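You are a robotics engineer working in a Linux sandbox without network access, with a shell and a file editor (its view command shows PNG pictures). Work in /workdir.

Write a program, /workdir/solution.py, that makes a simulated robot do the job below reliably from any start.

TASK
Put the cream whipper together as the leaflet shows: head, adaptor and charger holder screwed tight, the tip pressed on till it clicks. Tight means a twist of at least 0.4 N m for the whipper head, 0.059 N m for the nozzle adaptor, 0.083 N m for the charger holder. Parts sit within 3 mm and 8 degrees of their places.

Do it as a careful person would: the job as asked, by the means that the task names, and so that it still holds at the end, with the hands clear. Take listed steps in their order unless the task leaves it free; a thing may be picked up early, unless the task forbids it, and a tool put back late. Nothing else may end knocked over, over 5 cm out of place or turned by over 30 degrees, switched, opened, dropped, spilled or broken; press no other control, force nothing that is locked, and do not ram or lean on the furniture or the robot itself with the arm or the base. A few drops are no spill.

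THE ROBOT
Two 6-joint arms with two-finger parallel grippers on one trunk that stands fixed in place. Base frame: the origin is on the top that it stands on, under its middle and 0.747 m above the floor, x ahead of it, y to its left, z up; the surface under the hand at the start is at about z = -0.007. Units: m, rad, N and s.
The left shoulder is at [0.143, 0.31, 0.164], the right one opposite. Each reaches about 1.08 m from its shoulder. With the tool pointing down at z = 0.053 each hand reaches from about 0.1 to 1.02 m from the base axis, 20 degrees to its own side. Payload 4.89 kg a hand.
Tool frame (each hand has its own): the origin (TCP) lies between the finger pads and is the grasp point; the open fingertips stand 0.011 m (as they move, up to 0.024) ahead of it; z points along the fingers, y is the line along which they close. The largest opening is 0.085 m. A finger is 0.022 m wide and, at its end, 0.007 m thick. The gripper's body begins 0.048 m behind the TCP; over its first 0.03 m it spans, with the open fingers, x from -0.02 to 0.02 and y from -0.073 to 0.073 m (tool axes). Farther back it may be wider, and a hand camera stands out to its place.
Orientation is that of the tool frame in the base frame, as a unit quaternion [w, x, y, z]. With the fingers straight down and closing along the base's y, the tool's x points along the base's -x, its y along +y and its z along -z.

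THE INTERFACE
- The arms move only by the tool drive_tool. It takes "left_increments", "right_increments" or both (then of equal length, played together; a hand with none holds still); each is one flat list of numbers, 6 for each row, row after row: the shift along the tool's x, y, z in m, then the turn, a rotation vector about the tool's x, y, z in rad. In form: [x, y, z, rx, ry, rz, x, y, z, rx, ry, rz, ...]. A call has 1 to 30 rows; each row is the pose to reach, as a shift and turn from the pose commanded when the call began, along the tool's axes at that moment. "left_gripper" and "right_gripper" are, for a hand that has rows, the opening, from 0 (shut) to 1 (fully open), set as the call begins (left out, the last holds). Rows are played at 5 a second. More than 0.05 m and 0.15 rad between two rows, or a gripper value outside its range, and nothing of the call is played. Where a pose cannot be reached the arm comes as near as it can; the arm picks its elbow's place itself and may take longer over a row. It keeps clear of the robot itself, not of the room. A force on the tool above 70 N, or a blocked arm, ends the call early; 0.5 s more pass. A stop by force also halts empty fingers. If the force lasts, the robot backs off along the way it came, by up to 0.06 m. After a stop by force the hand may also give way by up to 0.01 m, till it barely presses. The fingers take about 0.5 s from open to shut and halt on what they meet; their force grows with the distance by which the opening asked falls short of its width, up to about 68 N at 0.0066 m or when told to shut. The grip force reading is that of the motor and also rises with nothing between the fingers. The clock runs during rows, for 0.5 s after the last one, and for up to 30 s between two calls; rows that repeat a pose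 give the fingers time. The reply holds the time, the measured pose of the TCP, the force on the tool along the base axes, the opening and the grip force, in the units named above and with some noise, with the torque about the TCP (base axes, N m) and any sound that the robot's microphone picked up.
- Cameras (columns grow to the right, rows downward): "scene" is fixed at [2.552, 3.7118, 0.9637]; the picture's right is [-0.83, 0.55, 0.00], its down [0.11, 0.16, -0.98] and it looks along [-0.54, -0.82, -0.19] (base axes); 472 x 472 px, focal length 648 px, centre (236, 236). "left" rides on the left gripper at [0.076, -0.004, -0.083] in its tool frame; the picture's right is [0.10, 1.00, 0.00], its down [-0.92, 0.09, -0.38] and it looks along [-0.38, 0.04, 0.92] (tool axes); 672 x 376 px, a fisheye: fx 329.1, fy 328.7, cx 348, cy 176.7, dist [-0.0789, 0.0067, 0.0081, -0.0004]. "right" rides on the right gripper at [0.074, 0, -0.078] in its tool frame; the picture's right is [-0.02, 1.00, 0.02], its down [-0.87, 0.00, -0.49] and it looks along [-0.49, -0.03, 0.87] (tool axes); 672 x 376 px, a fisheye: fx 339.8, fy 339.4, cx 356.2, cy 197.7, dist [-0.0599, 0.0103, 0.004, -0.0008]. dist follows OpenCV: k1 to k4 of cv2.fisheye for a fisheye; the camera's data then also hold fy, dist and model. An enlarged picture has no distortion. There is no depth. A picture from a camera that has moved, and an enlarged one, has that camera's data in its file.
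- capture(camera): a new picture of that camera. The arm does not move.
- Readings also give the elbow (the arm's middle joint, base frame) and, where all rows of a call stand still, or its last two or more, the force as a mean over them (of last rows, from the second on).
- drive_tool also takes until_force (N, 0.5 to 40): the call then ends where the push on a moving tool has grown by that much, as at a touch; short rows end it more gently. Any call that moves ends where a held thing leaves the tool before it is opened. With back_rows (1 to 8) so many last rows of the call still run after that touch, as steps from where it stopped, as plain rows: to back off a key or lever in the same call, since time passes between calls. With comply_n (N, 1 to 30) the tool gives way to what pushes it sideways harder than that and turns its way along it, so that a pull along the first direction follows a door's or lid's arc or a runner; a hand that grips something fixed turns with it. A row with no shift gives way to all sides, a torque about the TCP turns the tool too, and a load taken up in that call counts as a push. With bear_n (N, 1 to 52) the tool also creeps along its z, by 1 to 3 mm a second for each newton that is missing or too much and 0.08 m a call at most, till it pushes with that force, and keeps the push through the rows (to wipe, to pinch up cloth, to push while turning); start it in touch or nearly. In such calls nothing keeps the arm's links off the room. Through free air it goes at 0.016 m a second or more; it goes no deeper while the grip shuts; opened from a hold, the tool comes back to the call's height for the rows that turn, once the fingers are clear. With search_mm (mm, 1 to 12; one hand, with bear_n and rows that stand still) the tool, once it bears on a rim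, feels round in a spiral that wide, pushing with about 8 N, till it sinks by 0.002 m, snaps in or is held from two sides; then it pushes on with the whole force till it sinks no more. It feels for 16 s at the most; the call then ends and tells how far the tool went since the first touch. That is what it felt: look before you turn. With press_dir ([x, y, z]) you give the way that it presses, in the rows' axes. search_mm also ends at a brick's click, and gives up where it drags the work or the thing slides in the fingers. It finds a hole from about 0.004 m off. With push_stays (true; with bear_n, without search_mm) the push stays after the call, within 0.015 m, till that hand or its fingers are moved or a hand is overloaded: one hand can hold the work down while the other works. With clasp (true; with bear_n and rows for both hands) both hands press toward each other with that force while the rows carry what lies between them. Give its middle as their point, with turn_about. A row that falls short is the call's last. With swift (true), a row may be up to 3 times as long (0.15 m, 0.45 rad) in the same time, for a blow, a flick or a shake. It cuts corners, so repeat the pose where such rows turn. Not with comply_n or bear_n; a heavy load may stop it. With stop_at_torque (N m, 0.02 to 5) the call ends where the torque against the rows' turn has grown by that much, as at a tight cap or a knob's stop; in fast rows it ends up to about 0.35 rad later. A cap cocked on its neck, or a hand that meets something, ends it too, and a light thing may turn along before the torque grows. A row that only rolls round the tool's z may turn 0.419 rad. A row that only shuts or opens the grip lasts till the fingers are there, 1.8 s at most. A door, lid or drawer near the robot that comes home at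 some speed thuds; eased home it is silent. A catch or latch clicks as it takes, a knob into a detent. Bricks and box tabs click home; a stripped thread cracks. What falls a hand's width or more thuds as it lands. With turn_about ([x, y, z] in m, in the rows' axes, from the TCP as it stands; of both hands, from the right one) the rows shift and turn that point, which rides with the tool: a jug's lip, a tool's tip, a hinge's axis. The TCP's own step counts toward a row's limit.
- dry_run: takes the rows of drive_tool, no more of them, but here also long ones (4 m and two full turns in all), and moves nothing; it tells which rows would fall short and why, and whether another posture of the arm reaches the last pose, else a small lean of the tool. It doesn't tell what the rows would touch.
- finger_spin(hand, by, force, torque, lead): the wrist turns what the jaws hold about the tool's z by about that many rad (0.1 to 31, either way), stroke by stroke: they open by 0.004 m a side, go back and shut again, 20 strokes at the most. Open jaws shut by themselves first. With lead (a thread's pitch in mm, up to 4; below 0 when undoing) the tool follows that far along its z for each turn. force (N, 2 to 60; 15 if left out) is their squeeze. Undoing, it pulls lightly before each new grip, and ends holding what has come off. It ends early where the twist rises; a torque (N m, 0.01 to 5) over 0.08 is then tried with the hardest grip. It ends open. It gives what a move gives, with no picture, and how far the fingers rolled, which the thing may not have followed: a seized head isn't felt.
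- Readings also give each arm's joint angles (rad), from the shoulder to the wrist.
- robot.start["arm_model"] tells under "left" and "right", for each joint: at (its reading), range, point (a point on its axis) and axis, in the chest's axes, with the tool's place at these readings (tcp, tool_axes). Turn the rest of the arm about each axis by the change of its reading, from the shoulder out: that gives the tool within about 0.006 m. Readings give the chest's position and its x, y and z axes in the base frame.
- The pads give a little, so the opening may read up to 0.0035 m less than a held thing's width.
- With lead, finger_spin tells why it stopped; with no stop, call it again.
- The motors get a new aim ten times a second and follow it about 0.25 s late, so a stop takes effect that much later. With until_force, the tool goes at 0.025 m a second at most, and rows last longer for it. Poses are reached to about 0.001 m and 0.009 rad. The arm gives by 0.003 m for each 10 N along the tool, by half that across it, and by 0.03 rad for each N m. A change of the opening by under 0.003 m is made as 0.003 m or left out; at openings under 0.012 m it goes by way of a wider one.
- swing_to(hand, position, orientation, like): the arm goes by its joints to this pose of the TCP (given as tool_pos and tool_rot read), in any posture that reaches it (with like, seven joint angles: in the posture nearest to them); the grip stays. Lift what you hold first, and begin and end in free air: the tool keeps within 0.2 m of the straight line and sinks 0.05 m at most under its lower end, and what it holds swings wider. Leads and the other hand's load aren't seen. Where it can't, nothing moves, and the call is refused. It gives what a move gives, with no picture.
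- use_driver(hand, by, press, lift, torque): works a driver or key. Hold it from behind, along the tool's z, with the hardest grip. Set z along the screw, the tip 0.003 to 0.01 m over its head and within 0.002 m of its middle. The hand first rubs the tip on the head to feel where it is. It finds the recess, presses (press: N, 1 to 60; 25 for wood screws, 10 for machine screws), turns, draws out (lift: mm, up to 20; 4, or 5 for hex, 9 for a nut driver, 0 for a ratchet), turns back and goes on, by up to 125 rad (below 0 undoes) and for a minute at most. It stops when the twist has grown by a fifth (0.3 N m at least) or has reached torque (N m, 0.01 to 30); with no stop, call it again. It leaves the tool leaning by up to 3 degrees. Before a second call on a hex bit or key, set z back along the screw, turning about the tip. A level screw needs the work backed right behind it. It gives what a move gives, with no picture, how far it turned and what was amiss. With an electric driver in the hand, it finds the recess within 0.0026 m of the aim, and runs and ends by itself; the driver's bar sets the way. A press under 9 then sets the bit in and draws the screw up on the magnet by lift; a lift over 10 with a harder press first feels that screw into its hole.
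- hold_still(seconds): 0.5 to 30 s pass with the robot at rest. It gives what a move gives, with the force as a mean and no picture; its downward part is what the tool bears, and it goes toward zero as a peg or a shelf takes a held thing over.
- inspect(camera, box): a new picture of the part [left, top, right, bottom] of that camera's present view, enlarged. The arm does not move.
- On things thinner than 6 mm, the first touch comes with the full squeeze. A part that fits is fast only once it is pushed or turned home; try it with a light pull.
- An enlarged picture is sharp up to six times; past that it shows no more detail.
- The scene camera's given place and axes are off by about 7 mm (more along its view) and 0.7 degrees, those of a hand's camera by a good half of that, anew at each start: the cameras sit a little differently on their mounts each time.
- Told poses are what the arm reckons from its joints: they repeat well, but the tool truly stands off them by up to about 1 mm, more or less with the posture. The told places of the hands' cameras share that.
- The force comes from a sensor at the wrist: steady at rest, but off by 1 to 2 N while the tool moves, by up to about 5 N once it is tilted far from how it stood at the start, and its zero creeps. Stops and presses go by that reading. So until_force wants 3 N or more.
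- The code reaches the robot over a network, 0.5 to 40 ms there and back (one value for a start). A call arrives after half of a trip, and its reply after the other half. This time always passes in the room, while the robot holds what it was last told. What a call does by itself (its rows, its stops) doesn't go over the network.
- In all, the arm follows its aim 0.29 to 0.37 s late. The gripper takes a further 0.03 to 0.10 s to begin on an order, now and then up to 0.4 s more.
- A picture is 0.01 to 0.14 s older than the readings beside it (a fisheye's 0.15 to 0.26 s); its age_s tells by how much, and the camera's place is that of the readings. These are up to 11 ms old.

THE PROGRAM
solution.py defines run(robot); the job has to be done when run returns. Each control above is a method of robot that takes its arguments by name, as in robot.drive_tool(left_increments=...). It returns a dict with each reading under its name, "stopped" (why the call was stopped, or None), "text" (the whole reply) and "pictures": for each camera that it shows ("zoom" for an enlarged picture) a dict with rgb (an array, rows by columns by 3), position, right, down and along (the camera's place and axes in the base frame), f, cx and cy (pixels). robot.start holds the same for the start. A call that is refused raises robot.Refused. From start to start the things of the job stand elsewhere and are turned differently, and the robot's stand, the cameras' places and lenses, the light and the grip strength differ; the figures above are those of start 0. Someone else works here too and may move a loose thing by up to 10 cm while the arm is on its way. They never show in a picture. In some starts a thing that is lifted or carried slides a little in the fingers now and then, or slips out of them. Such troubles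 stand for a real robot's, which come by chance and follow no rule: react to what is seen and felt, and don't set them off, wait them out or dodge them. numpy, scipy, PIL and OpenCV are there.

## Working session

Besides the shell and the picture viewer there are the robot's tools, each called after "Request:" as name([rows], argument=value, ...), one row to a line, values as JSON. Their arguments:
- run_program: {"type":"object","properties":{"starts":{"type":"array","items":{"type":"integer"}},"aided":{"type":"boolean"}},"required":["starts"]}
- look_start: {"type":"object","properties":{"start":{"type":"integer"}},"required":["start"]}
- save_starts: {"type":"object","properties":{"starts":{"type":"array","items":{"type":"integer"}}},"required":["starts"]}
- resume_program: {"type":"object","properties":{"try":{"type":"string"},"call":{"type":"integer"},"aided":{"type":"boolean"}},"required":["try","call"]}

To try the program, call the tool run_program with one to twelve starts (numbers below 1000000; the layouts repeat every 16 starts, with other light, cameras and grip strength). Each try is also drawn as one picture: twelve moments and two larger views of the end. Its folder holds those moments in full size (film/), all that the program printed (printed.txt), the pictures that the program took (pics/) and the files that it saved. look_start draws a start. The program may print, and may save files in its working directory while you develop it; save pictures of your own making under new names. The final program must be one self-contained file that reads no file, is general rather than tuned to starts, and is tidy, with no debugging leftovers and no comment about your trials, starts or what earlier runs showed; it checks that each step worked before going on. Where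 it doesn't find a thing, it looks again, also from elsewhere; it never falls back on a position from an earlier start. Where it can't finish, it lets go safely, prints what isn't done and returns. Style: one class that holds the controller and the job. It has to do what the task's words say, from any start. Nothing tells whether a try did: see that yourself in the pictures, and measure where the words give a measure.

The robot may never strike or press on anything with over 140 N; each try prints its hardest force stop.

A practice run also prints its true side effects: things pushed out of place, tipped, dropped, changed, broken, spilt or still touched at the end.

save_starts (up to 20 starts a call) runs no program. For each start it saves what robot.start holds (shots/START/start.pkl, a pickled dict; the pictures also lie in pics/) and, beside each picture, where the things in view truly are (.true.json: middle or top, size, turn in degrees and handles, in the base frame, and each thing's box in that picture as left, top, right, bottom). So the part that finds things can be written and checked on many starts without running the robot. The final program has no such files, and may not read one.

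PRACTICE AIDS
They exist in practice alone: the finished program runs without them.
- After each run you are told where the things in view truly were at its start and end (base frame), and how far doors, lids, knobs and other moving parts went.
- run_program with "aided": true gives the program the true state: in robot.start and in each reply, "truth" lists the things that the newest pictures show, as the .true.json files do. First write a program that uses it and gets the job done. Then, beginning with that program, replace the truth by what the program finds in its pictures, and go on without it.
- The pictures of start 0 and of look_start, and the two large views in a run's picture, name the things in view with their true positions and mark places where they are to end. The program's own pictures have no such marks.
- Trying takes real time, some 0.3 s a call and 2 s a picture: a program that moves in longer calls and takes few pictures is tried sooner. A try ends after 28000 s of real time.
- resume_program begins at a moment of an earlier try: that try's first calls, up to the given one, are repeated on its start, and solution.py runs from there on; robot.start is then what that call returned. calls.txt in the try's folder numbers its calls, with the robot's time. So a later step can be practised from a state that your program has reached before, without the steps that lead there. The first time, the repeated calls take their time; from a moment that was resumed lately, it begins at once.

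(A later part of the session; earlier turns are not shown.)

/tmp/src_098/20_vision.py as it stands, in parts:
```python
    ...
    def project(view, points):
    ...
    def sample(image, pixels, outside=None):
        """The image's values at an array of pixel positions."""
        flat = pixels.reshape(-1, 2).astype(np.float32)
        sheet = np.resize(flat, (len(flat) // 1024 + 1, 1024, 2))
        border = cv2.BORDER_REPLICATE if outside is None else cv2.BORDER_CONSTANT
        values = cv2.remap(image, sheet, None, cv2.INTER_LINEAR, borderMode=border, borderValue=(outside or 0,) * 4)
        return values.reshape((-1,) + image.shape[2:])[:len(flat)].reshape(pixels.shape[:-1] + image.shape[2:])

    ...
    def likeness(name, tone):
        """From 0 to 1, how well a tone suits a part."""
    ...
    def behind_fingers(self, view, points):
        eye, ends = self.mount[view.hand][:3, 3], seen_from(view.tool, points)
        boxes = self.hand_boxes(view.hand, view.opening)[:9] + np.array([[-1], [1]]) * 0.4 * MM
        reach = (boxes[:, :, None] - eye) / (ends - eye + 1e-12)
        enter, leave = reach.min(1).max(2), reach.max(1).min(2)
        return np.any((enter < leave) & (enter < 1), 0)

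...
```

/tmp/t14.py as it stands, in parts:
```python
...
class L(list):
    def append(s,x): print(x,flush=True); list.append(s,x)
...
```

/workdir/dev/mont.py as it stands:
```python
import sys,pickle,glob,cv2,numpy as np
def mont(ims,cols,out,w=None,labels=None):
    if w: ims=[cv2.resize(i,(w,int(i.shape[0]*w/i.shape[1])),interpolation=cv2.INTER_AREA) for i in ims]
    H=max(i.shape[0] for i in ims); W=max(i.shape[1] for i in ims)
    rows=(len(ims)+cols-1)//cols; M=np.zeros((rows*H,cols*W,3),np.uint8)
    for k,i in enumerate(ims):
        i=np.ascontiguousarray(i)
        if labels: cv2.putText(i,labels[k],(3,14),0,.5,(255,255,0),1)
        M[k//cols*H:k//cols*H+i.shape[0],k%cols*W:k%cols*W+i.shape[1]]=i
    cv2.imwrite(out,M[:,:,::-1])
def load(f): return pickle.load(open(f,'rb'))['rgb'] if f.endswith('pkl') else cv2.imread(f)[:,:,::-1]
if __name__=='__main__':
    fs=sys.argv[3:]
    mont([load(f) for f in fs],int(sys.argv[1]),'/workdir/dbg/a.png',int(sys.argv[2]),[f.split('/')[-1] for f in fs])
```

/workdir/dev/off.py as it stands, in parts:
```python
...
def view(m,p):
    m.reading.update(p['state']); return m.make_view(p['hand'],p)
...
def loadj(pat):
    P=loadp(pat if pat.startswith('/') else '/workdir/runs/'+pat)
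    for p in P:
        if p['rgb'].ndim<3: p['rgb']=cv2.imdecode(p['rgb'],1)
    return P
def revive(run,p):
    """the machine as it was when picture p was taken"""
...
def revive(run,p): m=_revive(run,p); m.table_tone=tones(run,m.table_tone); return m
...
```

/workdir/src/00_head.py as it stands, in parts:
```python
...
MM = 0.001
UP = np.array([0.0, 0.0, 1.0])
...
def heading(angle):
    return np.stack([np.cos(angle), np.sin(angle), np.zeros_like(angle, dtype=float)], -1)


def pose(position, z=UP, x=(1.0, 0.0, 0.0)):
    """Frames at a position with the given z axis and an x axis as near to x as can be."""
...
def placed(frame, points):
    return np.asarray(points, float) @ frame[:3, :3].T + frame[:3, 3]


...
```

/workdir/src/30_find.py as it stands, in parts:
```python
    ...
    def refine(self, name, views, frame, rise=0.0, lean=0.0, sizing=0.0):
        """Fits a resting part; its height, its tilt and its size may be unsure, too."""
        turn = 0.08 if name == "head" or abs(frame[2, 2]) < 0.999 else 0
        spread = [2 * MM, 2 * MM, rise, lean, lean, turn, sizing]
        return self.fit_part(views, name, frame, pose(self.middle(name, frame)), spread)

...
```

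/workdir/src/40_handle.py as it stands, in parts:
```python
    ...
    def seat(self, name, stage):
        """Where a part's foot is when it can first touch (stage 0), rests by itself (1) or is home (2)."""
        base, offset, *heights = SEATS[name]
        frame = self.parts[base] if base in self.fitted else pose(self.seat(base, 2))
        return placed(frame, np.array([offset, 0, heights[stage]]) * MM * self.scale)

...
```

```bash
cd /workdir; cat src/40_handle.py
```

```text
    # ------------------------------------------------------------------ choosing grips and places

    def room(self, hand, frames, balls, opening, closed=None):
        return self.clearance(hand, self.solve(hand, frames), balls, opening, closed, table_slack=0.01)

    def lowest_fingertip(self, tools, width):
        corners = grid([-0.011, 0.011], [-width / 2 - 0.016, width / 2 + 0.016], [self.fingertip(width)])
        return (tools[..., 2, :3] @ corners.T).min(-1) + tools[..., 2, 3]

    def grips(self, name):
        """Tool frames that take a part as it lies, the kind of each grip, and how good it is."""
        frame, axis = self.parts[name], self.parts[name][:3, 2]
        lowest, first, last = np.array(GRIPS[name]) * MM * self.scale
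        radius = self.radius(name)
        tip = self.fingertip(2 * radius)
        kinds = grid(np.radians(np.arange(0, 360, 15)), np.linspace(lowest, last, 5))
        kind, roll = grid(np.arange(len(kinds)), np.radians(np.arange(0, 360, 15))).T
        kind, roll = kind.astype(int), roll[:, None]
        lean, height = kinds[kind, :1], kinds[kind, 1:]
        level = frame[:3, 0] if abs(axis[2]) > 0.7 else unit(np.cross(axis, UP))
        across = np.cos(roll) * level + np.sin(roll) * np.cross(axis, level)
        inward = np.cross(axis, across)
        along = np.sin(lean) * inward - np.cos(lean) * axis
        front = frame[:3, 3] + height * axis + 9 * MM * np.sin(lean) * inward
        keep = (along[:, 2] < -0.33) & (np.abs(across[:, 2]) < (0.72 if name == "head" else 0.3))
        if name == "head":
            keep &= np.abs(across @ frame[:3, 1]) < 0.75
        tools, kind = pose(front - tip * along, along, np.cross(across, along))[keep], kind[keep]
        bottom = self.lowest_fingertip(tools, 2 * radius)
        tools = shifted(tools, UP * np.maximum(self.lowest_point(name, frame) + 1.5 * MM - bottom, 0)[:, None])

        def in_tools(points):
            return np.einsum("nji,nkj->nki", tools[:, :3, :3], points - tools[:, None, :3, 3])

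        line = in_tools(placed(frame, np.linspace(first, last, 30)[:, None] * UP))
        depth = tip - line[..., 2] - 6 * MM * np.abs(tools[:, 2, 1:2])
        on_pad = (np.abs(line[..., 0]) < 0.011) & (depth > MM) & (depth < 0.037)
        contact = on_pad.mean(1) * (last - first)
        balls = self.part_balls(name, frame)
        local = in_tools(balls[:, :3])
        on_palm = np.any((np.abs(local[..., 0]) < 0.02 + balls[:, 3]) & (local[..., 2] - balls[:, 3] < -0.046), 1)
        merit = (np.minimum(contact / min(last - first, 0.018), 1) - 0.5 * (1 + tools[:, 2, 2])
                 - np.abs(tools[:, 2, 1]) + 0.3 * np.minimum(tools[:, :3, 0] @ axis, 0))
        if name == "head":
            merit -= 0.3 * np.abs(tools[:, :3, 1] @ frame[:3, 1])
        keep = (contact > min(5 * MM, 0.4 * (last - first))) & ~on_palm
        return tools[keep], kind[keep], merit[keep]

    def end_grips(self, name):
        """As grips, but with the fingers on the two ends of a lying part: for where there is no room beside it."""
        frame, axis = self.parts[name], self.parts[name][:3, 2]
        kinds = grid(np.radians(np.arange(-45, 46, 15)), np.arange(-8, 9, 4) * MM)
        kind, sign = grid(np.arange(len(kinds)), (1, -1)).T
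        lean, offset = kinds[kind.astype(int)].T
        side = unit(np.cross(axis, UP))
        along = np.outer(np.sin(lean), side) - np.outer(np.cos(lean), np.cross(side, axis))
        centre = self.middle(name, frame) + offset[:, None] * np.cross(axis, along)
        bottom = self.lowest_point(name, frame) + 1.5 * MM + 0.011 * np.abs(np.sin(lean)) + 0.03 * abs(axis[2])
        depth = (centre[:, 2] - bottom) / np.cos(lean)
        origin = centre + (depth - self.fingertip(self.length(name)))[:, None] * along
        tools, keep = pose(origin, along, np.cross(np.outer(sign, axis), along)), depth > 2 * MM
        return tools[keep], kind[keep], (-2 - np.abs(lean) - 60 * np.abs(offset))[keep]

    def lengthwise(self, name, tool):
        return abs(tool[:3, 1] @ self.parts[name][:3, 2]) > 0.7

    def span(self, name, tool):
        """How wide a part is between the fingers."""
        return self.length(name) if self.lengthwise(name, tool) else 2 * self.radius(name)

    def lowest_point(self, name, frame):
        heights = []
        for solid, local in self.solids(name):
            axis, foot = frame[:3, :3] @ local[:3, 2], placed(frame, local[:3, 3] * MM * self.scale)
            heights.append(foot[2] + np.min(self.profile(solid) @ [-np.hypot(*axis[:2]), axis[2]]))
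        return min(heights)

    def free_grips(self, hand, name, balls, by_ends=False):
        """Of each kind of grip the best one for which there is room, best first: (score, kind, tool frame)."""
        tools, kinds, merit = self.end_grips(name) if by_ends else self.grips(name)
        width = self.length(name) if by_ends else 2 * self.radius(name)
        room = np.minimum(self.room(hand, tools, balls, width + JAW_PLAY, width),
                          self.room(hand, shifted(tools, UP * self.hover(name)), balls, width + 2 * JAW_PLAY))
        roll = np.abs(np.nan_to_num(self.solve(hand, tools)[:, 5]))
        score = merit + np.minimum(room, 0.01) * 100 - 0.05 * roll + self.random.normal(size=len(tools)) * self.variety
        best = {}
        for i in np.argsort(-score):
            if room[i] > 0.001:
                best.setdefault(kinds[i], (score[i], kinds[i], tools[i]))
        return list(best.values())

    @staticmethod
    def hover(name):
        """How far above its grip the hand waits to look at a part."""
        return 0.07 if name in ("bottle", "head") else 0.05

    def seat(self, name, stage):
        """Where a part's foot is when it can first touch (stage 0), rests by itself (1) or is home (2)."""
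        base, offset, *heights = SEATS[name]
        frame = self.parts[base] if base in self.fitted else pose(self.seat(base, 2))
        return placed(frame, np.array([offset, 0, heights[stage]]) * MM * self.scale)

    def on_seat(self, name):
        frame = self.parts[name]
        miss = frame[:3, 3] - self.seat(name, 1)
        upright, aside, above = (0.87, 6, 11) if name == "gasket" else (0.985, 3, 8)
        return frame[2, 2] > upright and np.hypot(*miss[:2]) < aside * MM and -15 * MM < miss[2] < above * MM

    def choose_place(self, hand, name, grip, q, other_arm, least_room):
        """The best frame in which a hand, coming from q, holds a part on its seat: (score, frame)."""
        balls = np.vstack([self.surroundings([name]), other_arm])
        at_seat = np.vstack([self.surroundings([name, "bottle", "gasket"]), other_arm])
        places = pose(self.seat(name, 1), UP, heading(np.radians(np.arange(0, 360, 10)))) @ np.linalg.inv(grip)
        lowest = shifted(places, UP * 4 * MM * (name == "piston"))
        lift, width = self.seat(name, 0) - self.seat(name, 1) + UP * 0.02, 2 * self.radius(name)
        room = np.minimum(self.room(hand, lowest, at_seat, width + JAW_PLAY, width),
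                          self.room(hand, shifted(places, lift), balls, width + JAW_PLAY))
        apart = self.room(hand, places, other_arm, width + JAW_PLAY)
        there = self.solve(hand, places)
        effort = np.abs(there - q).max(1) + np.abs(there[:, 4] - np.pi / 2)
        if name == "head":
            effort += 4 * np.maximum(3 - self.roll_left(hand, there), 0)
        score = 100 * np.minimum(room - 0.01, 0) + 50 * np.minimum(apart - 0.035, 0) - 0.08 * effort
        score = np.where(room > least_room, score, -np.inf)
        return score.max(), places[np.argmax(score)]

    def choose_pick(self, hand, name, other_arm):
        """The best grip with which a hand can take a part straight to its seat, or None."""
        best, chosen = -np.inf, None
        for score, kind, pick in self.free_grips(hand, name, np.vstack([self.surroundings([name]), other_arm])):
            if score > best + 0.1 and (kind == 0 or name not in ("gasket", "head")):
                grip = np.linalg.inv(pick) @ self.parts[name]
                score += self.choose_place(hand, name, grip, self.solve(hand, pick), other_arm, 1.5 * MM)[0]
                if score > best:
                    best, chosen = score, pick
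        return chosen

    def free_spots(self, balls, stagger=(0, 0)):
        """Points on the table, and how much room there is round each."""
        spots = grid(np.arange(0.1, 0.7, SPACING), np.arange(-0.56, 0.57, SPACING), [self.table])
        spots[:, :2] += np.multiply(stagger, SPACING)
        balls = np.vstack([MAST, balls])
        low = balls[balls[:, 2] < self.table + 0.3]
        room = [(np.linalg.norm(spots[:, None, :2] - low[:, :2], axis=2) - low[:, 3]).min(1),
                self.on_map(self.edge_distance, spots) - 0.04]
        return spots, np.min(room + [distance - spots @ normal for normal, distance in self.walls], 0)

    def handy_spots(self, name):
        """Roomy points on the table, near both arms, from which the working hand can take a part any way round."""
        balls = np.vstack([self.surroundings([name]), self.helping_arm()])
        spots, room = self.free_spots(balls)
        stretch = np.max([np.abs(from_shoulder(hand, spots) - 0.58) for hand in HANDS], 0)
        merit = np.minimum(room, 0.1) - 0.2 * np.maximum(stretch, 0.08)
        merit += self.random.normal(size=len(spots)) * (0.005 + 0.03 * self.variety)
        if self.hold is not None:
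            for index in np.nonzero(room > 0.035)[0]:
                if self.room_to_turn(self.worker, spots[index] + UP * 0.06, 0.1, balls, 0.05) > 0.003:
                    merit[index] += 0.15
        return spots[np.argsort(-merit)[:8]]

    def can_raise(self, name, frames):
        """Whether the working hand can lean in over the top end of a part that lies in each of the frames."""
        along = -0.8 * unit(frames[:, :3, 2] * [1, 1, 0]) - 0.6 * UP
        tools = pose(frames[:, :3, 3] + frames[:, :3, 2] * self.length(name) + UP * 0.015, along, (0.01, 0, 1))
        balls = np.vstack([self.surroundings([name]), self.helping_arm()])
        return self.room(self.worker, tools, balls, 2 * self.radius(name) + JAW_PLAY) > 0.005

    def footprint(self, name, frame):
        """The point under a part's middle at the height at which it rests."""
        return np.r_[self.middle(name, frame)[:2], self.lowest_point(name, frame)]

    def ways_down(self, name, pick):
        """The ways to turn a gripped part before it is put down: (cost, motion). A tilted head leans on its lever."""
        if self.lengthwise(name, pick):
            return [(4, np.eye(4))]
        tilts = np.append(np.radians(TILTS[name]), np.arccos(np.clip(self.parts[name][2, 2], -1, 1)))
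        upright = np.linalg.inv(self.gripped(name, pick))
        found = [(rank + 3 * (tilt // 1.5), motion(turn=(0, angle, 0)) @ upright)
                 for rank, tilt in enumerate(tilts) for angle in {tilt, -tilt}]
        return [(cost, turn) for cost, turn in found
                if (turn @ pick)[2, 2] < 0.01 and (name != "head" or (turn @ self.parts[name])[2, 1] < 0.1)]

    def choose_stand(self, hand, name, pick, turn, spots, balls):
        """The best frame in which to put a part down at one of the spots, once it is turned: (score, frame)."""
        spot, bearing = grid(np.arange(len(spots)), np.radians(np.arange(0, 360, 20))).T
        turn = shifted(turn, -self.footprint(name, turn @ self.parts[name]))
        width, lying = self.span(name, pick), abs((turn @ self.parts[name])[2, 2]) < 0.3 and name != "gasket"
        fall = lying * np.clip(-self.lowest_fingertip(turn @ pick, width), 0, 0.009)
        moves = pose(spots[spot.astype(int)] + UP * fall, UP, heading(bearing)) @ turn
        frames, places = moves @ self.parts[name], moves @ pick
        there = self.solve(hand, places)
        room = np.minimum(self.clearance(hand, there, balls, width + JAW_PLAY, width, table_slack=0.002),
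                          self.room(hand, shifted(places, UP * self.hover(name)), balls, width + JAW_PLAY))
        start = self.joints(hand) if self.held[hand] else self.solve(hand, pick)
        effort = np.abs(there - start).max(1) + np.abs(there[:, 4] - np.pi / 2)
        score = np.where(room > 0.001, 100 * (np.minimum(room - 0.01, 0) - fall) - 0.08 * effort, -np.inf)
        if (lying or -0.99 < frames[0, 2, 2] < 0) and self.hold is not None:
            score -= 1.5 * ~self.can_raise(name, frames)
        return score.max(), frames[np.argmax(score)]

    def close_round(self, name):
        """A part's surroundings, set back where it lies within their margin; after setbacks, by more or by less."""
        balls, own = self.surroundings([name]), self.part_balls(name, self.parts[name])
        gaps = (cdist(balls[:, :3], own[:, :3]) - own[:, 3]).min(1) - balls[:, 3]
        if gaps.min() < 5 * MM:
            near = gaps < 0.05
            away = unit((balls[near].mean(0) - own.mean(0)) * [1, 1, 0, 0])
            balls[near] += away * (max(-gaps.min(), 0) + self.random.normal(0.004, 0.012) * self.variety)
        return balls

    def choose_move(self, name, spots, hands):
        """The best way to put a part down at one of the spots, as near upright as can be: (hand, pick, its frame)."""
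        frame = self.parts[name]
        best, chosen = -np.inf, None
        for hand in hands:
            balls = np.vstack([self.close_round(name), self.standing_by(OTHER[hand], frame[:3, 3])])
            grips = self.free_grips(hand, name, balls)
            if abs(frame[2, 2]) < 0.3 and name not in ("bottle", "head"):
                grips += self.free_grips(hand, name, balls, by_ends=True)
            favour = self.random.normal() * 3 * self.variety
            options = [(score + favour - cost, pick, turn) for score, _, pick in grips
                       for cost, turn in self.ways_down(name, pick)]
            for score, pick, turn in sorted(options, key=lambda option: -option[0]):
                if score < best + 0.1:
                    break
                ease, stand = self.choose_stand(hand, name, pick, turn, spots, balls)
                if score + ease > best:
                    best, chosen = score + ease, (hand, pick, stand)
        return chosen

    def crest(self, name, bias):
        """Of the highest points of a part, the one nearest to their middle plus a bias."""
        ring, skin = heading(np.arange(36) * np.pi / 18), []
        for solid, local in self.solids(name):
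            section = np.linspace(PROFILES[solid][:-1], PROFILES[solid][1:], 9).reshape(-1, 1, 2)
            skin.append(placed(local, section[..., :1] * ring + section[..., 1:] * UP).reshape(-1, 3))
        skin = placed(self.parts[name], np.vstack(skin) * MM * self.scale)
        top = skin[skin[:, 2] > skin[:, 2].max() - 0.4 * MM]
        return top[np.argmin(np.linalg.norm(top - top.mean(0) - bias, axis=1))]

    def way_out(self, name):
        """The shift that best frees a part, in two pieces: one by which it slides and one by which it rolls."""
        own, feet = self.part_balls(name, self.parts[name]), [SHOULDER * MIRROR[hand] * [1, 1, 0] for hand in HANDS]
        others = np.vstack([self.close_round(name), MAST] + [beads(foot, foot + UP * 0.1, 0.12) for foot in feet])
        ways, side = heading(np.arange(24) * np.pi / 12) * 0.04, np.cross(self.parts[name][:3, 2], UP)
        slides, rolls = ways - np.outer(ways @ side, side), np.outer(np.clip(ways @ side, -0.014, 0.014), side)
        gaps = np.array([[(cdist(own[:, :3] + shift * part, others[:, :3]) - own[:, 3:] - others[:, 3]).min()
                          for part in (0.2, 0.5, 1, 2)] for shift in slides + rolls])
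        merit = gaps.sum(1) + 10 * np.minimum(gaps, 0).sum(1) + self.random.normal(size=24) * 0.02 * self.variety
        merit += 4 * np.minimum(self.on_map(self.edge_distance, own[0, :3] + 3 * ways), 0.05)
        return slides[np.argmax(merit)], rolls[np.argmax(merit)]

    def choose_drag(self, name):
        """The best way to draw a part into the open with the fingertips on its top: (hand, tool frame, shift).

        Only level fingertips can roll it; from under their edge it would shoot back.
        """
        slide, roll = self.way_out(name)
        lean, bearing, turn = grid([0, 0.35, 0.7, 1.0], np.arange(12) * np.pi / 6, np.arange(12) * np.pi / 6)[132:].T
        tools = pose(self.crest(name, 0.04 * slide), heading(bearing) * np.tan(lean)[:, None] - UP, heading(turn))
        slope, shifts = tools[:, 2, :2], slide + np.outer(lean == 0, roll)
        corners = np.column_stack([-np.sign(slope) * (np.abs(slope) > 0.1) * [0.011, 0.007],
                                   np.full(len(tools), self.fingertip(0.0))])
        tools = shifted(tools, -np.einsum("nij,nj->ni", tools[:, :3, :3], corners))
        merit = 100 * np.minimum(np.linalg.norm(shifts, axis=1), 0.014) - np.abs(slope) @ [1, 2]
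        best, chosen = -np.inf, None
        for hand in self.free_hands():
            balls = np.vstack([self.close_round(name), self.standing_by(OTHER[hand], self.parts[name][:3, 3])])
            room = np.min([self.room(hand, shifted(tools, offset), balls, 0.0)
                           for offset in (0, shifts / 2, shifts, UP * 0.03, shifts + UP * 0.03)], 0)
            score = np.where(room > 0, merit + 100 * np.minimum(room, 0.005), -np.inf)
            score += self.random.normal(size=len(tools)) * 0.5 * self.variety
            if score.max() > best:
                best, chosen = score.max(), (hand, tools[np.argmax(score)], shifts[np.argmax(score)])
        return chosen

    def gripped(self, name, tool):
        """A part's frame, turned about its axis so that y is the line along which the fingers close."""
        frame = self.parts[name]
        return pose(frame[:3, 3], frame[:3, 2], np.cross(tool[:3, 1], frame[:3, 2]))

    def holds(self, hand, sites, loose, stagger):
        """Postures in which an arm can steady the bottle at one of the sites: (merit, the site's index, joints)."""
        balls = np.vstack([self.surroundings(self.fitted), self.standing_by(OTHER[hand])])
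        index, bearing, flip = grid(np.arange(len(sites)), np.radians(12 * (np.arange(30) + stagger)), (1, -1)).T
        index, along = index.astype(int), heading(bearing)
        frames = pose(sites[index] + UP * HOLD_HEIGHT - along * HOLD_SHORT, along, UP)
        q, before = self.solve(hand, frames, flip), self.solve(hand, shifted(frames, -along * STAND_OFF), flip)
        room = np.minimum(self.clearance(hand, q, balls, OPEN, 2 * self.radius("bottle")),
                          self.clearance(hand, before, balls, OPEN))
        index, along, q, room = (values[room > 0.006] for values in (index, along, q, room))
        limbs = [(sites[index], sites[index] - 0.3 * along)] + [link[:2] for link in self.skeleton(hand, q)[1]]
        apart = np.min([plan_distance(loose, a, b) for a, b in limbs], 0)
        merit = (50 * np.minimum(room, 0.014) + 6 * np.minimum(apart - 0.17, 0).sum(1)
                 - np.abs(from_shoulder(OTHER[hand], sites[index]) - 0.55)
                 - 30 * np.maximum(0.32 - from_shoulder(OTHER[hand], sites[index]), 0)
                 - 3 * np.maximum(from_shoulder(hand, sites[index]) - 0.7, 0)
                 + 0.3 * np.abs(np.sin(q[:, 4])) + self.random.normal(size=len(q)) * self.variety)
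        return zip(merit, index, q)

    def room_to_turn(self, hand, point, rise, balls, opening):
        """The room that a hand has while it points down and turns round, at a point and a little way above it."""
        outward = unit((point - SHOULDER * MIRROR[hand]) * [1, 1, 0])
        points = np.array([point - 0.02 * outward, point + 0.03 * outward + rise * UP])
        q = self.solve(hand, pose(points[:, None], -UP, heading(np.radians(np.arange(0, 360, 15)))))
        q = q[~np.isnan(q[:, 0])]
        return self.clearance(hand, q, balls, opening).min() if len(q) >= 42 else -1.0

    def before_hold(self, hand, hold):
        """The posture from which a hand goes straight on to its hold on the bottle."""
        return self.straight_line(hand, hold, -self.skeleton(hand, hold)[0][0, :3, 2] * STAND_OFF)[-1]

    def choose_site(self):
        """Chooses the helping hand, where the bottle is to stand, and how it is steadied there."""
        best = self.weigh_sites(np.zeros(3), -np.inf)
        for good_enough in np.linspace(-3, -6, 24):
            if best < good_enough:
                best = self.weigh_sites(self.random.random(3), best)
        return best > -np.inf

    def weigh_sites(self, stagger, best):
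        """Tries to better a merit on a grid of sites and bearings that is staggered by parts of its steps."""
        bottle = self.parts["bottle"]
        names = [name for name in self.parts if name not in self.fitted]
        loose = np.reshape([self.middle(name, self.parts[name]) for name in names], (-1, 3))
        spots, room = self.free_spots(self.surroundings(self.fitted), stagger[:2])
        here = np.r_[bottle[:2, 3], self.table]
        sites = np.vstack([here, spots[(room > 0.06) & (len(self.fitted) == 1)]])
        moved = (np.arange(len(sites)) > 0) | (bottle[2, 2] < 0.99)
        cramped = np.maximum(0.15 - cdist(sites, np.vstack([self.leaflet, MAST])[:, :3]).min(1), 0)
        cost = 0.8 * moved + np.linalg.norm(sites - here, axis=1) + 8 * cramped
        options, out_of_reach = [], {}
        for hand in HANDS:
            out_of_reach[hand] = sum(not self.free_grips(OTHER[hand], name, self.surroundings([name]))
                                     for name in names)
            options += [(merit - cost[index] - out_of_reach[hand], hand, index, q)
                        for merit, index, q in self.holds(hand, sites, loose, stagger[2])]
        weighed = []
        for merit, hand, index, q in sorted(options, key=lambda option: -option[0]):
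            if merit <= best or len(weighed) >= 12:
                break
            if any(hand == earlier and np.abs(q - other).max() < 0.3 for earlier, other in weighed):
                continue
            arm = self.arm_balls(hand, q, 2 * self.radius("bottle"))
            top = sites[index] + UP * 0.138 * self.scale
            if (self.room_to_turn(OTHER[hand], top, 0.15, self.surroundings(self.fitted), OPEN) < 0.01
                    or self.room_to_turn(OTHER[hand], top + UP * 0.015, 0.135, arm, 0.075) < 0.002):
                continue
            weighed.append((hand, q))
            if moved[index] and not self.choose_move("bottle", sites[[index]], HANDS):
                continue
            self.note("bottle", pose(sites[index]) if moved[index] else bottle)
            merit += out_of_reach[hand] - sum(self.choose_pick(OTHER[hand], name, arm) is None for name in names)
            balls = np.vstack([self.surroundings(), self.standing_by(OTHER[hand])])
            self.note("bottle", bottle)
            if merit > best and self.plan(hand, self.parking(hand), self.before_hold(hand, q), balls) is not None:
                best, self.helper, self.worker, self.site, self.hold = merit, hand, OTHER[hand], sites[index], q
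        return best
```

```bash
cd /workdir; cut -c1-230 runs/102_start225/log.txt | sed -n 1,80p; ls runs/102_start225 | grep -v '^p00' | head -60
```

```text
#45    . L {'left_gripper': 0.0} [] (239.9 150.0 380.0) F [0.0, 0.2, 0.1] M [-0.02, -0.01, -0.02] w 0.0
#47    . L {'until_force': 4} ['stopped in row 10 (left hand): the force on the tool changed by as much as was asked'] (343.9 -0.3 21.5) F [0.0, 0.4, 0.3] M [-0.05, 0.03, 0.02] w 0.0
#48 table (-2.4) ([-0.003, 0.129], 'scale 1.074')
#55 examine gasket (232.7 68.5 -2.4) x36 [0.48, 0.22, 0.22, 0.21, 0.22, 0.77] ERR (0.9 -0.8 0.7) tilt 0/0 scale 1.080
#62 examine piston (313.1 137.9 -2.4) x33 [0.33, 0.15, 0.11, 0.12, 0.11, 0.45] ERR (0.7 -1.1 0.3) tilt 0/0 
#69 examine adaptor (468.5 61.5 -2.4) x23 [0.05, 0.04, 0.25, 0.19, 0.25, 0.33] ERR (0.3 -0.7 0.3) tilt 89/90 
#76 examine charger (201.2 1.0 -2.4) x31 [0.42, 0.23, 0.07, 0.09, 0.06, 0.45] ERR (0.2 -1.2 0.5) tilt 0/0 
#83 examine bottle (196.4 160.2 -2.4) x33 [0.46, 0.06, 0.09, 0.1, 0.07, 0.59] ERR (0.0 -0.1 0.5) tilt 0/0 
#90 examine holder (456.2 136.9 -2.4) x22 [0.09, 0.07, 0.3, 0.22, 0.05, 0.36] ERR (0.4 -1.6 -0.2) tilt 90/90 
#98 examine tip (244.6 -68.4 -2.4) x39 [0.03, 0.03, 0.27, 0.17, 0.27, 0.53] ERR (-0.2 -0.8 0.1) tilt 89/89 
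#106 examine head (364.9 227.7 -2.4) x32 [0.32, 0.32, 0.12, 0.14, 0.15, 0.46] ERR (0.7 -0.4 0.6) yaw -0 tilt 0 
#106 ===== survey True sim 176s real 181s
#106 SITE True right ('(450.0 -105.0 -2.4)', '(195.1 161.0 -2.4)', array([-0.13,  0.64,  1.96,  1.03,  0.45,  0.  ])) 15s
#106 RELOCATE bottle
#106 TAKE left bottle lean 0 to axis 0
#110 sight left bottle [0.46] (-0.6 0.4 0.0) ERR (-0.5 0.3 0.5) tilt 0/0
#114    . L {'until_force': 6} [] (194.5 160.9 99.4) F [-0.1, 0.2, 0.4] M [-0.02, -0.04, 0.0] w 0.0733
#115    . L {'left_gripper': 0.0} [] (194.3 161.1 99.5) F [-0.6, 0.2, 0.2] M [-0.08, -0.08, 0.0] w 0.0605
#118 grip bottle [0.61, 0.61] (-1.0 -0.2 0.7) 0.2deg ERR (0.4 -0.8 -0.0) tilt 0/0
#121 grip bottle [0.6, 0.6] (-0.0 -0.1 -0.0) 0.0deg ERR (0.1 -1.2 0.2) tilt 0/0
#123    . L {'until_force': 4} ['stopped in row 8 (left hand): the force on the tool changed by as much as was asked'] (449.3 -104.6 99.6) F [-0.3, 0.4, -3.2] M [0.02, -0.06, 0.04] w 0.0605
#132 examine bottle (450.1 -104.6 -2.4) x32 [0.43, 0.04, 0.12, 0.15, 0.1, 0.57] ERR (0.3 -0.8 0.5) tilt 0/0 
#139 sight right bottle [0.65] (-0.4 3.1 0.0) ERR (-0.0 2.3 0.5) tilt 0/0
#142    . R {'right_gripper': 0.0} [] (453.1 -115.9 69.3) F [-4.5, -3.6, -0.2] M [0.01, -0.03, -0.82] w 0.0588
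#150 measure bottle [0.51] (0.1 -2.5 0.0) ERR (0.1 -1.2 0.5) tilt 0/0
#150 TAKE left gasket lean -0 to axis 0
#155 sight left gasket [0.66] (0.0 -0.0 0.0) ERR (0.9 -0.8 0.7) tilt 0/0
#158    . L {'until_force': 6} [] (234.2 65.9 23.9) F [-0.9, 0.5, -0.2] M [-0.06, -0.12, 0.01] w 0.0601
#159    . L {'left_gripper': 0.0} [] (233.5 66.1 25.3) F [-2.3, 2.4, 4.4] M [-0.11, -0.14, 0.01] w 0.0212
#162 grip gasket [0.53, 0.55] (2.0 0.0 -0.9) 1.0deg ERR (-0.4 0.5 1.3) tilt 1/0
#165 grip gasket [0.58, 0.58] (1.0 -0.1 -1.1) 0.9deg ERR (-1.6 0.6 2.7) tilt 1/1
#171    . L {'until_force': 4} ['stopped in row 5 (left hand): the force on the tool changed by as much as was asked'] (450.9 -104.6 154.7) F [-1.3, 1.3, 1.8] M [-0.08, -0.13, 0.0] w 0.0212
#171 foot gasket (-0.1 0.5 1.7)
#171 foot gasket (-0.1 0.5 1.7)
#177    . L {'until_force': 4} ['stopped in row 9 (left hand): the force on the tool changed by as much as was asked'] (449.1 -104.0 152.6) F [-0.3, 0.5, 1.0] M [-0.08, -0.1, 0.02] w 0.0319
#178    . L {'bear_n': 32} [] (448.7 -105.5 152.0) F [-5.5, 1.4, 31.1] M [0.01, 0.22, 0.12] w 0.0315
#179    . L {'bear_n': 50} ['stopped in row 8 (left hand): the held thing left the tool'] (452.3 -104.1 145.5) F [2.6, 6.6, 7.6] M [0.04, -0.01, 0.03] w 0.0389
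#181 HOME gasket (-9.5) ERR (-4.0 0.7 -24.1) tilt 0/92
#181 ===== add gasket True sim 310s real 344s
#181 TAKE left head lean 0 to axis 0
#185 sight left head [0.44] (-0.3 0.4 0.0) ERR (0.4 -0.0 0.6) yaw -0 tilt 0
#189    . L {'until_force': 6} [] (365.2 226.6 23.6) F [0.3, 0.6, 0.0] M [-0.09, 0.05, 0.01] w 0.0712
#190    . L {'left_gripper': 0.0} [] (365.1 226.6 23.8) F [-0.8, 0.8, 0.7] M [-0.09, -0.04, 0.01] w 0.0584
#193 grip head [0.57, 0.57] (-0.8 0.2 0.6) 0.5deg ERR (0.6 -0.5 -0.0) yaw -0 tilt 0
#196    . L {} ['heard: thud'] (134.6 105.3 137.7) F [-2.3, 1.0, -2.1] M [-0.03, 0.35, 0.06] w 0.0853
#221 examine head (179.5 130.3 -2.4) x30 [0.19, 0.26, 0.19, 0.19, 0.19, 0.44] ERR (-11.1 -5.7 7.4) tilt 177/177 
#221 DUMPED head [-0.06  0.01 -1.  ] (176.4 128.9 39.7) ERR (-11.1 -5.7 7.4) tilt 177/177
#221 ===== dump head True sim 374s real 451s
#221 RELOCATE head
#221 TAKE left head lean -3 to axis 180
#226 sight left head [0.37] (-0.1 0.6 0.0) ERR (-11.2 -5.2 7.4) tilt 177/177
#229    . L {'until_force': 6} [] (176.9 129.0 38.8) F [-0.9, 1.1, -0.3] M [-0.17, -0.12, -0.01] w 0.0712
#230    . L {'left_gripper': 0.0} [] (176.9 129.1 38.8) F [-0.2, 0.5, -0.4] M [-0.09, -0.06, -0.01] w 0.0584
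#233 grip head [0.49, 0.49] (-1.2 0.1 1.9) 1.5deg ERR (-9.3 -5.5 6.1) tilt 177/177
#236 grip head [0.46, 0.46] (-0.0 -0.0 0.0) 0.1deg ERR (-9.3 -0.5 8.9) tilt 164/164
#238    . L {'until_force': 4} ['stopped in row 8 (left hand): the force on the tool changed by as much as was asked'] (348.9 34.5 39.4) F [-1.1, 1.2, -0.3] M [-0.16, -0.15, 0.01] w 0.0584
#247 examine head (345.6 34.6 -2.4) x30 [0.23, 0.18, 0.2, 0.18, 0.18, 0.46] ERR (-12.3 -0.4 7.5) tilt 177/177 
#247 RELOCATE head
#247 TAKE left head lean -47 to axis 135
#252 sight left head [0.31] (-0.1 -0.0 0.0) ERR (-12.3 -0.4 7.5) tilt 177/177
#255    . L {'until_force': 6} [] (329.7 37.4 36.9) F [-0.8, -0.8, 1.1] M [0.11, 0.02, 0.12] w 0.0712
#256    . L {'left_gripper': 0.0} [] (329.7 37.5 37.2) F [-1.1, -1.2, 1.8] M [0.14, 0.0, 0.17] w 0.058
#259 grip head [0.49, 0.49] (-0.1 -0.3 0.9) 3.3deg ERR (-12.1 -0.6 7.5) tilt 177/177
#263 grip head [0.4, 0.39] (-0.4 0.1 0.3) 0.8deg ERR (12.2 1.3 6.2) tilt 55/56
#265    . L {'until_force': 4} ['stopped in row 7 (left hand): the force on the tool changed by as much as was asked'] (394.4 285.5 45.1) F [-2.8, 1.9, -2.4] M [-0.16, 0.36, 0.24] w 0.058
#274 examine head (380.4 280.3 -2.4) x0 [0.05, 0.06, 0.07, 0.04, 0.14, 0.17]  
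#297 examine head (431.1 293.2 -2.4) x31 [0.31, 0.14, 0.15, 0.14, 0.09, 0.46] ERR (0.8 -0.3 0.8) yaw 0 tilt 0 
#304 measure bottle [0.18] (1.0 -3.8 0.0) ERR (0.1 0.0 -1.5) tilt 0/0
#304 TAKE left head lean 0 to axis 0
#308 sight left head [0.36] (-0.4 -0.6 0.0) ERR (0.4 -0.9 0.8) yaw -0 tilt 0
#311    . L {'until_force': 6} [] (431.1 294.4 23.6) F [-1.2, 0.7, 0.2] M [-0.09, -0.17, 0.01] w 0.0712
#312    . L {'left_gripper': 0.0} [] (431.0 294.4 23.8) F [-1.4, 1.3, 0.2] M [-0.2, -0.19, -0.01] w 0.0584
#315 grip head [0.58, 0.58] (-0.9 0.2 1.0) 0.6deg ERR (0.6 0.3 -0.0) yaw 0 tilt 0
#318 grip head [0.52, 0.51] (-0.1 -0.0 -0.0) 0.1deg ERR (-0.8 0.1 -0.3) yaw 0 tilt 0
#320    . L {'until_force': 4} ['stopped in row 2 (left hand): the force on the tool changed by as much as was asked'] (449.9 -109.2 165.5) F [-0.7, 0.9, -1.4] M [-0.13, -0.12, 0.0] w 0.0584
#320 foot head (-0.0 -0.0 12.3)
#321    . L {'bear_n': 10, 'search_mm': 3} ['the left tool went since the first touch: [-0.0024, -0.0044, -0.0062]', 'stopped in row 8 (left hand): it sank and bears again, or is held from two sides'] (447.2 -114.4 158.4) F [-1.5,
#321 foot head (-3.9 -5.5 5.2)
#322    . L {'stop_at_torque': 0.3} [] (451.7 -101.2 157.8) F [-0.7, 0.7, -0.8] M [-0.12, -0.07, -0.03] w 0.0584
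#323    . L {'stop_at_torque': 0.3} [] (454.8 -113.3 157.0) F [-1.8, 0.6, 2.5] M [-0.01, -0.05, 0.02] w 0.0584
calls.txt
film
film.png
log.txt
p0102_examine_head.pkl
p0106_examine_head.pkl
p0110_sight_bottle.pkl
p0118_measure_grip_bottle.pkl
p0121_measure_grip_bottle.pkl
p0128_examine_bottle.pkl
p0132_examine_bottle.pkl
p0139_sight_bottle.pkl
p0146_measure_bottle.pkl
p0150_measure_bottle.pkl
p0155_sight_gasket.pkl
p0162_measure_grip_gasket.pkl
p0165_measure_grip_gasket.pkl
p0181_x_gasket.pkl
p0185_sight_head.pkl
p0193_measure_grip_head.pkl
p0202_search_head.pkl
p0205_search_head.pkl
p0208_search_head.pkl
p0211_search_head.pkl
p0214_search_head.pkl
p0217_examine_head.pkl
p0221_examine_head.pkl
p0226_sight_head.pkl
p0233_measure_grip_head.pkl
p0236_measure_grip_head.pkl
p0243_examine_head.pkl
p0247_examine_head.pkl
p0252_sight_head.pkl
p0259_measure_grip_head.pkl
p0263_measure_grip_head.pkl
p0270_examine_head.pkl
p0274_examine_head.pkl
p0278_search_head.pkl
p0281_search_head.pkl
p0284_search_head.pkl
p0287_search_head.pkl
p0290_search_head.pkl
p0293_examine_head.pkl
p0297_examine_head.pkl
p0300_measure_bottle.pkl
p0304_measure_bottle.pkl
p0308_sight_head.pkl
p0315_measure_grip_head.pkl
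p0318_measure_grip_head.pkl
p0378_measure_head.pkl
p0382_measure_head.pkl
p0388_x_head.pkl
pics
printed.txt
solution.py
state106.pkl
state181.pkl
state221.pkl
state388.pkl
state395.pkl
```

```bash
cd /workdir/dev; cat > gk.py <<'E'
exec(open('off.py').read())
import re
rows=[]
for d in sorted(glob.glob('/workdir/runs/08[89]_start*')+glob.glob('/workdir/runs/093_start*')+glob.glob('/workdir/runs/102_start*')):
    run=d.split('/')[-1]; out=[]
    for f in sorted(glob.glob(d+'/p*_measure_bottle.pkl')):
        p=loadj(f)[0]
        try:
            m=revive(run,p); v=view(m,p)
            F=pose(m.seat('gasket',2))
            fit=m.refine('gasket',[v],F)
            ring=placed(F,(heading(np.arange(36)*np.pi/18)*18+UP*9.4)*MM*m.scale)
            ring=ring[~m.behind_fingers(v,ring)]
            like=m.likeness('gasket',m.sample(v.tone,m.project(v,ring))).mean()
            out.append('%s q%.2f d%.1f L%.2f'%('G' if 'gasket' in m.fitted else '-',fit.quality,1e3*np.linalg.norm((fit.frame-F)[:2,3]),like))
        except Exception as e: out.append(repr(e)[:30])
    print(run,' | '.join(out),flush=True)
E
timeout 560 python3 gk.py
```

```text
088_start176 - q0.15 d2.6 L0.00 | - q0.11 d1.1 L0.00 | G q0.41 d1.9 L1.00 | G q0.59 d0.3 L1.00
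088_start177 - q0.09 d2.2 L0.00 | - q0.10 d2.9 L0.00 | G q0.63 d0.9 L1.00 | G q0.65 d1.7 L1.00
088_start178 - q0.11 d1.9 L0.00 | - q0.11 d0.7 L0.00 | G q0.72 d0.6 L1.00 | G q0.75 d0.7 L1.00
088_start179 - q0.11 d1.9 L0.00 | - q0.10 d0.9 L0.00 | G q0.68 d1.0 L1.00 | G q0.67 d0.4 L1.00
088_start180 - q0.14 d1.2 L0.00 | - q0.13 d1.3 L0.00 | G q0.60 d0.9 L1.00 | G q0.48 d0.7 L1.00
088_start181 - q0.16 d0.6 L0.00 | - q0.14 d0.1 L0.00 | G q0.49 d1.4 L1.00 | G q0.46 d0.6 L1.00
088_start182 - q0.15 d1.6 L0.00 | - q0.14 d0.1 L0.00 | G q0.38 d1.8 L0.99 | G q0.54 d1.0 L1.00
088_start183 - q0.11 d2.0 L0.00 | - q0.13 d0.4 L0.00 | G q0.70 d1.0 L1.00 | G q0.74 d1.5 L1.00
088_start184 - q0.10 d3.0 L0.00 | - q0.11 d2.3 L0.00 | G q0.65 d1.2 L1.00 | G q0.68 d0.9 L1.00
088_start185 - q0.15 d0.7 L0.00 | - q0.15 d1.7 L0.00 | G q0.56 d0.6 L1.00 | G q0.46 d0.0 L1.00
088_start186 - q0.10 d1.0 L0.00 | - q0.12 d1.0 L0.00 | G q0.65 d0.7 L1.00 | G q0.68 d0.8 L1.00
088_start187 - q0.11 d2.1 L0.00 | - q0.12 d1.0 L0.00 | G q0.66 d0.4 L1.00 | G q0.68 d1.1 L1.00
089_start188 - q0.12 d5.0 L0.00 | - q0.15 d0.3 L0.00 | - q0.13 d3.6 L0.00 | - q0.16 d3.4 L0.00 | - q0.12 d4.4 L0.00 | - q0.08 d1.0 L0.00 | - q0.12 d5.1 L0.00 | - q0.12 d3.5 L0.00 | - q0.05 d1.7 L0.00 | - q0.12 d2.5 L0.00 | - q0.11 d4.0 L0.00 | - q0.11 d3.8 L0.00 | - q0.16 d1.4 L0.00 | - q0.15 d2.0 L0.00 | - q0.12 d5.1 L0.00 | - q0.10 d4.1 L0.00 | - q0.12 d4.5 L0.00 | - q0.04 d2.4 L0.00
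089_start189 - q0.13 d1.3 L0.00 | - q0.11 d1.8 L0.00 | G q0.58 d0.4 L1.00 | G q0.54 d1.7 L1.00
089_start190 - q0.13 d1.0 L0.00 | - q0.10 d1.6 L0.00 | G q0.75 d1.2 L1.00 | G q0.74 d0.8 L1.00
089_start191 - q0.13 d2.2 L0.00 | - q0.10 d2.5 L0.00 | G q0.65 d0.9 L1.00 | G q0.73 d1.0 L1.00 | G q0.72 d0.2 L1.00 | G q0.72 d0.2 L1.00
089_start192 - q0.11 d2.9 L0.00 | - q0.11 d2.4 L0.00 | G q0.67 d1.0 L1.00 | G q0.67 d0.4 L1.00
089_start195 - q0.13 d1.6 L0.00 | - q0.11 d1.3 L0.00 | G q0.69 d1.0 L1.00 | G q0.68 d0.4 L1.00
089_start197 - q0.14 d0.9 L0.00 | - q0.13 d1.4 L0.00 | - q0.13 d0.9 L0.00 | - q0.14 d0.9 L0.00 | G q0.76 d0.5 L1.00 | G q0.75 d0.7 L1.00
089_start201 - q0.11 d2.6 L0.00 | - q0.12 d1.3 L0.00 | G q0.56 d0.3 L1.00 | G q0.50 d1.6 L1.00
089_start202 - q0.10 d1.4 L0.00 | - q0.10 d1.8 L0.00 | G q0.58 d0.6 L1.00 | G q0.57 d0.7 L1.00
089_start204 - q0.13 d2.0 L0.00 | - q0.10 d1.0 L0.00 | G q0.72 d1.1 L1.00 | G q0.71 d0.4 L1.00
089_start206 - q0.13 d1.2 L0.00 | - q0.11 d1.5 L0.00 | G q0.58 d1.0 L0.91 | G q0.64 d1.0 L0.97
089_start222 - q0.11 d1.5 L0.00 | - q0.12 d2.6 L0.00 | G q0.69 d1.4 L1.00 | G q0.64 d1.2 L1.00
093_start188 - q0.11 d1.3 L0.00 | - q0.12 d2.9 L0.00 | G q0.71 d1.5 L1.00 | G q0.73 d0.6 L1.00
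093_start224 - q0.13 d1.0 L0.00 | - q0.13 d0.6 L0.00 | G q0.69 d1.2 L1.00 | G q0.67 d1.2 L1.00
093_start225 - q0.10 d1.8 L0.00 | - q0.10 d1.7 L0.00 | G q0.61 d1.5 L1.00 | G q0.60 d2.8 L1.00
093_start226 - q0.10 d1.5 L0.00 | - q0.12 d4.2 L0.00 | G q0.72 d1.0 L1.00 | G q0.66 d0.4 L1.00
093_start227 - q0.14 d4.1 L0.00 | - q0.15 d2.9 L0.00 | G q0.49 d1.0 L1.00 | G q0.58 d0.3 L1.00
093_start228 - q0.15 d0.8 L0.00 | - q0.14 d1.0 L0.00 | G q0.62 d1.4 L1.00 | G q0.48 d0.2 L1.00
093_start229 - q0.14 d0.8 L0.00 | - q0.13 d0.9 L0.00 | G q0.69 d0.8 L1.00 | G q0.71 d0.8 L1.00
093_start230 
093_start231 - q0.11 d1.0 L0.00 | - q0.13 d2.3 L0.00 | G q0.74 d0.2 L1.00 | G q0.72 d1.4 L1.00
093_start232 - q0.11 d1.9 L0.00 | - q0.13 d0.4 L0.00 | G q0.52 d1.4 L1.00 | G q0.42 d0.7 L1.00
093_start233 - q0.15 d0.5 L0.00 | - q0.14 d1.5 L0.00 | - q0.16 d0.9 L0.00 | - q0.14 d1.7 L0.00 | G q0.59 d0.9 L1.00 | G q0.44 d1.6 L1.00
093_start234 - q0.14 d2.3 L0.00 | - q0.12 d2.5 L0.00 | G q0.78 d0.6 L1.00 | G q0.74 d0.3 L1.00
102_start188 - q0.12 d2.0 L0.00 | - q0.12 d3.2 L0.00 | G q0.75 d1.2 L1.00 | G q0.77 d0.6 L1.00 | G q0.70 d0.4 L1.00 | G q0.79 d0.3 L1.00
102_start224 - q0.11 d1.7 L0.00 | - q0.15 d0.9 L0.00 | - q0.11 d2.4 L0.00 | - q0.14 d1.1 L0.00
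102_start225 - q0.10 d1.7 L0.00 | - q0.10 d1.7 L0.00 | G q0.10 d1.3 L0.33 | G q0.08 d0.8 L0.32
102_start226 - q0.10 d2.0 L0.00 | - q0.11 d3.4 L0.00 | G q0.72 d0.2 L1.00 | G q0.55 d0.9 L1.00
102_start227 - q0.15 d3.1 L0.00 | - q0.13 d3.4 L0.00
102_start228 - q0.15 d1.4 L0.00 | - q0.13 d0.3 L0.00 | - q0.14 d1.6 L0.00 | - q0.13 d1.0 L0.00 | G q0.76 d0.6 L1.00 | G q0.69 d0.4 L1.00
102_start233 - q0.15 d1.5 L0.00 | - q0.14 d1.8 L0.00 | - q0.14 d0.4 L0.00 | - q0.15 d0.5 L0.00 | G q0.61 d0.2 L1.00 | G q0.53 d1.2 L1.00
102_start234 - q0.15 d1.9 L0.00 | - q0.10 d1.1 L0.00 | G q0.66 d0.9 L1.00 | G q0.77 d0.6 L1.00
```

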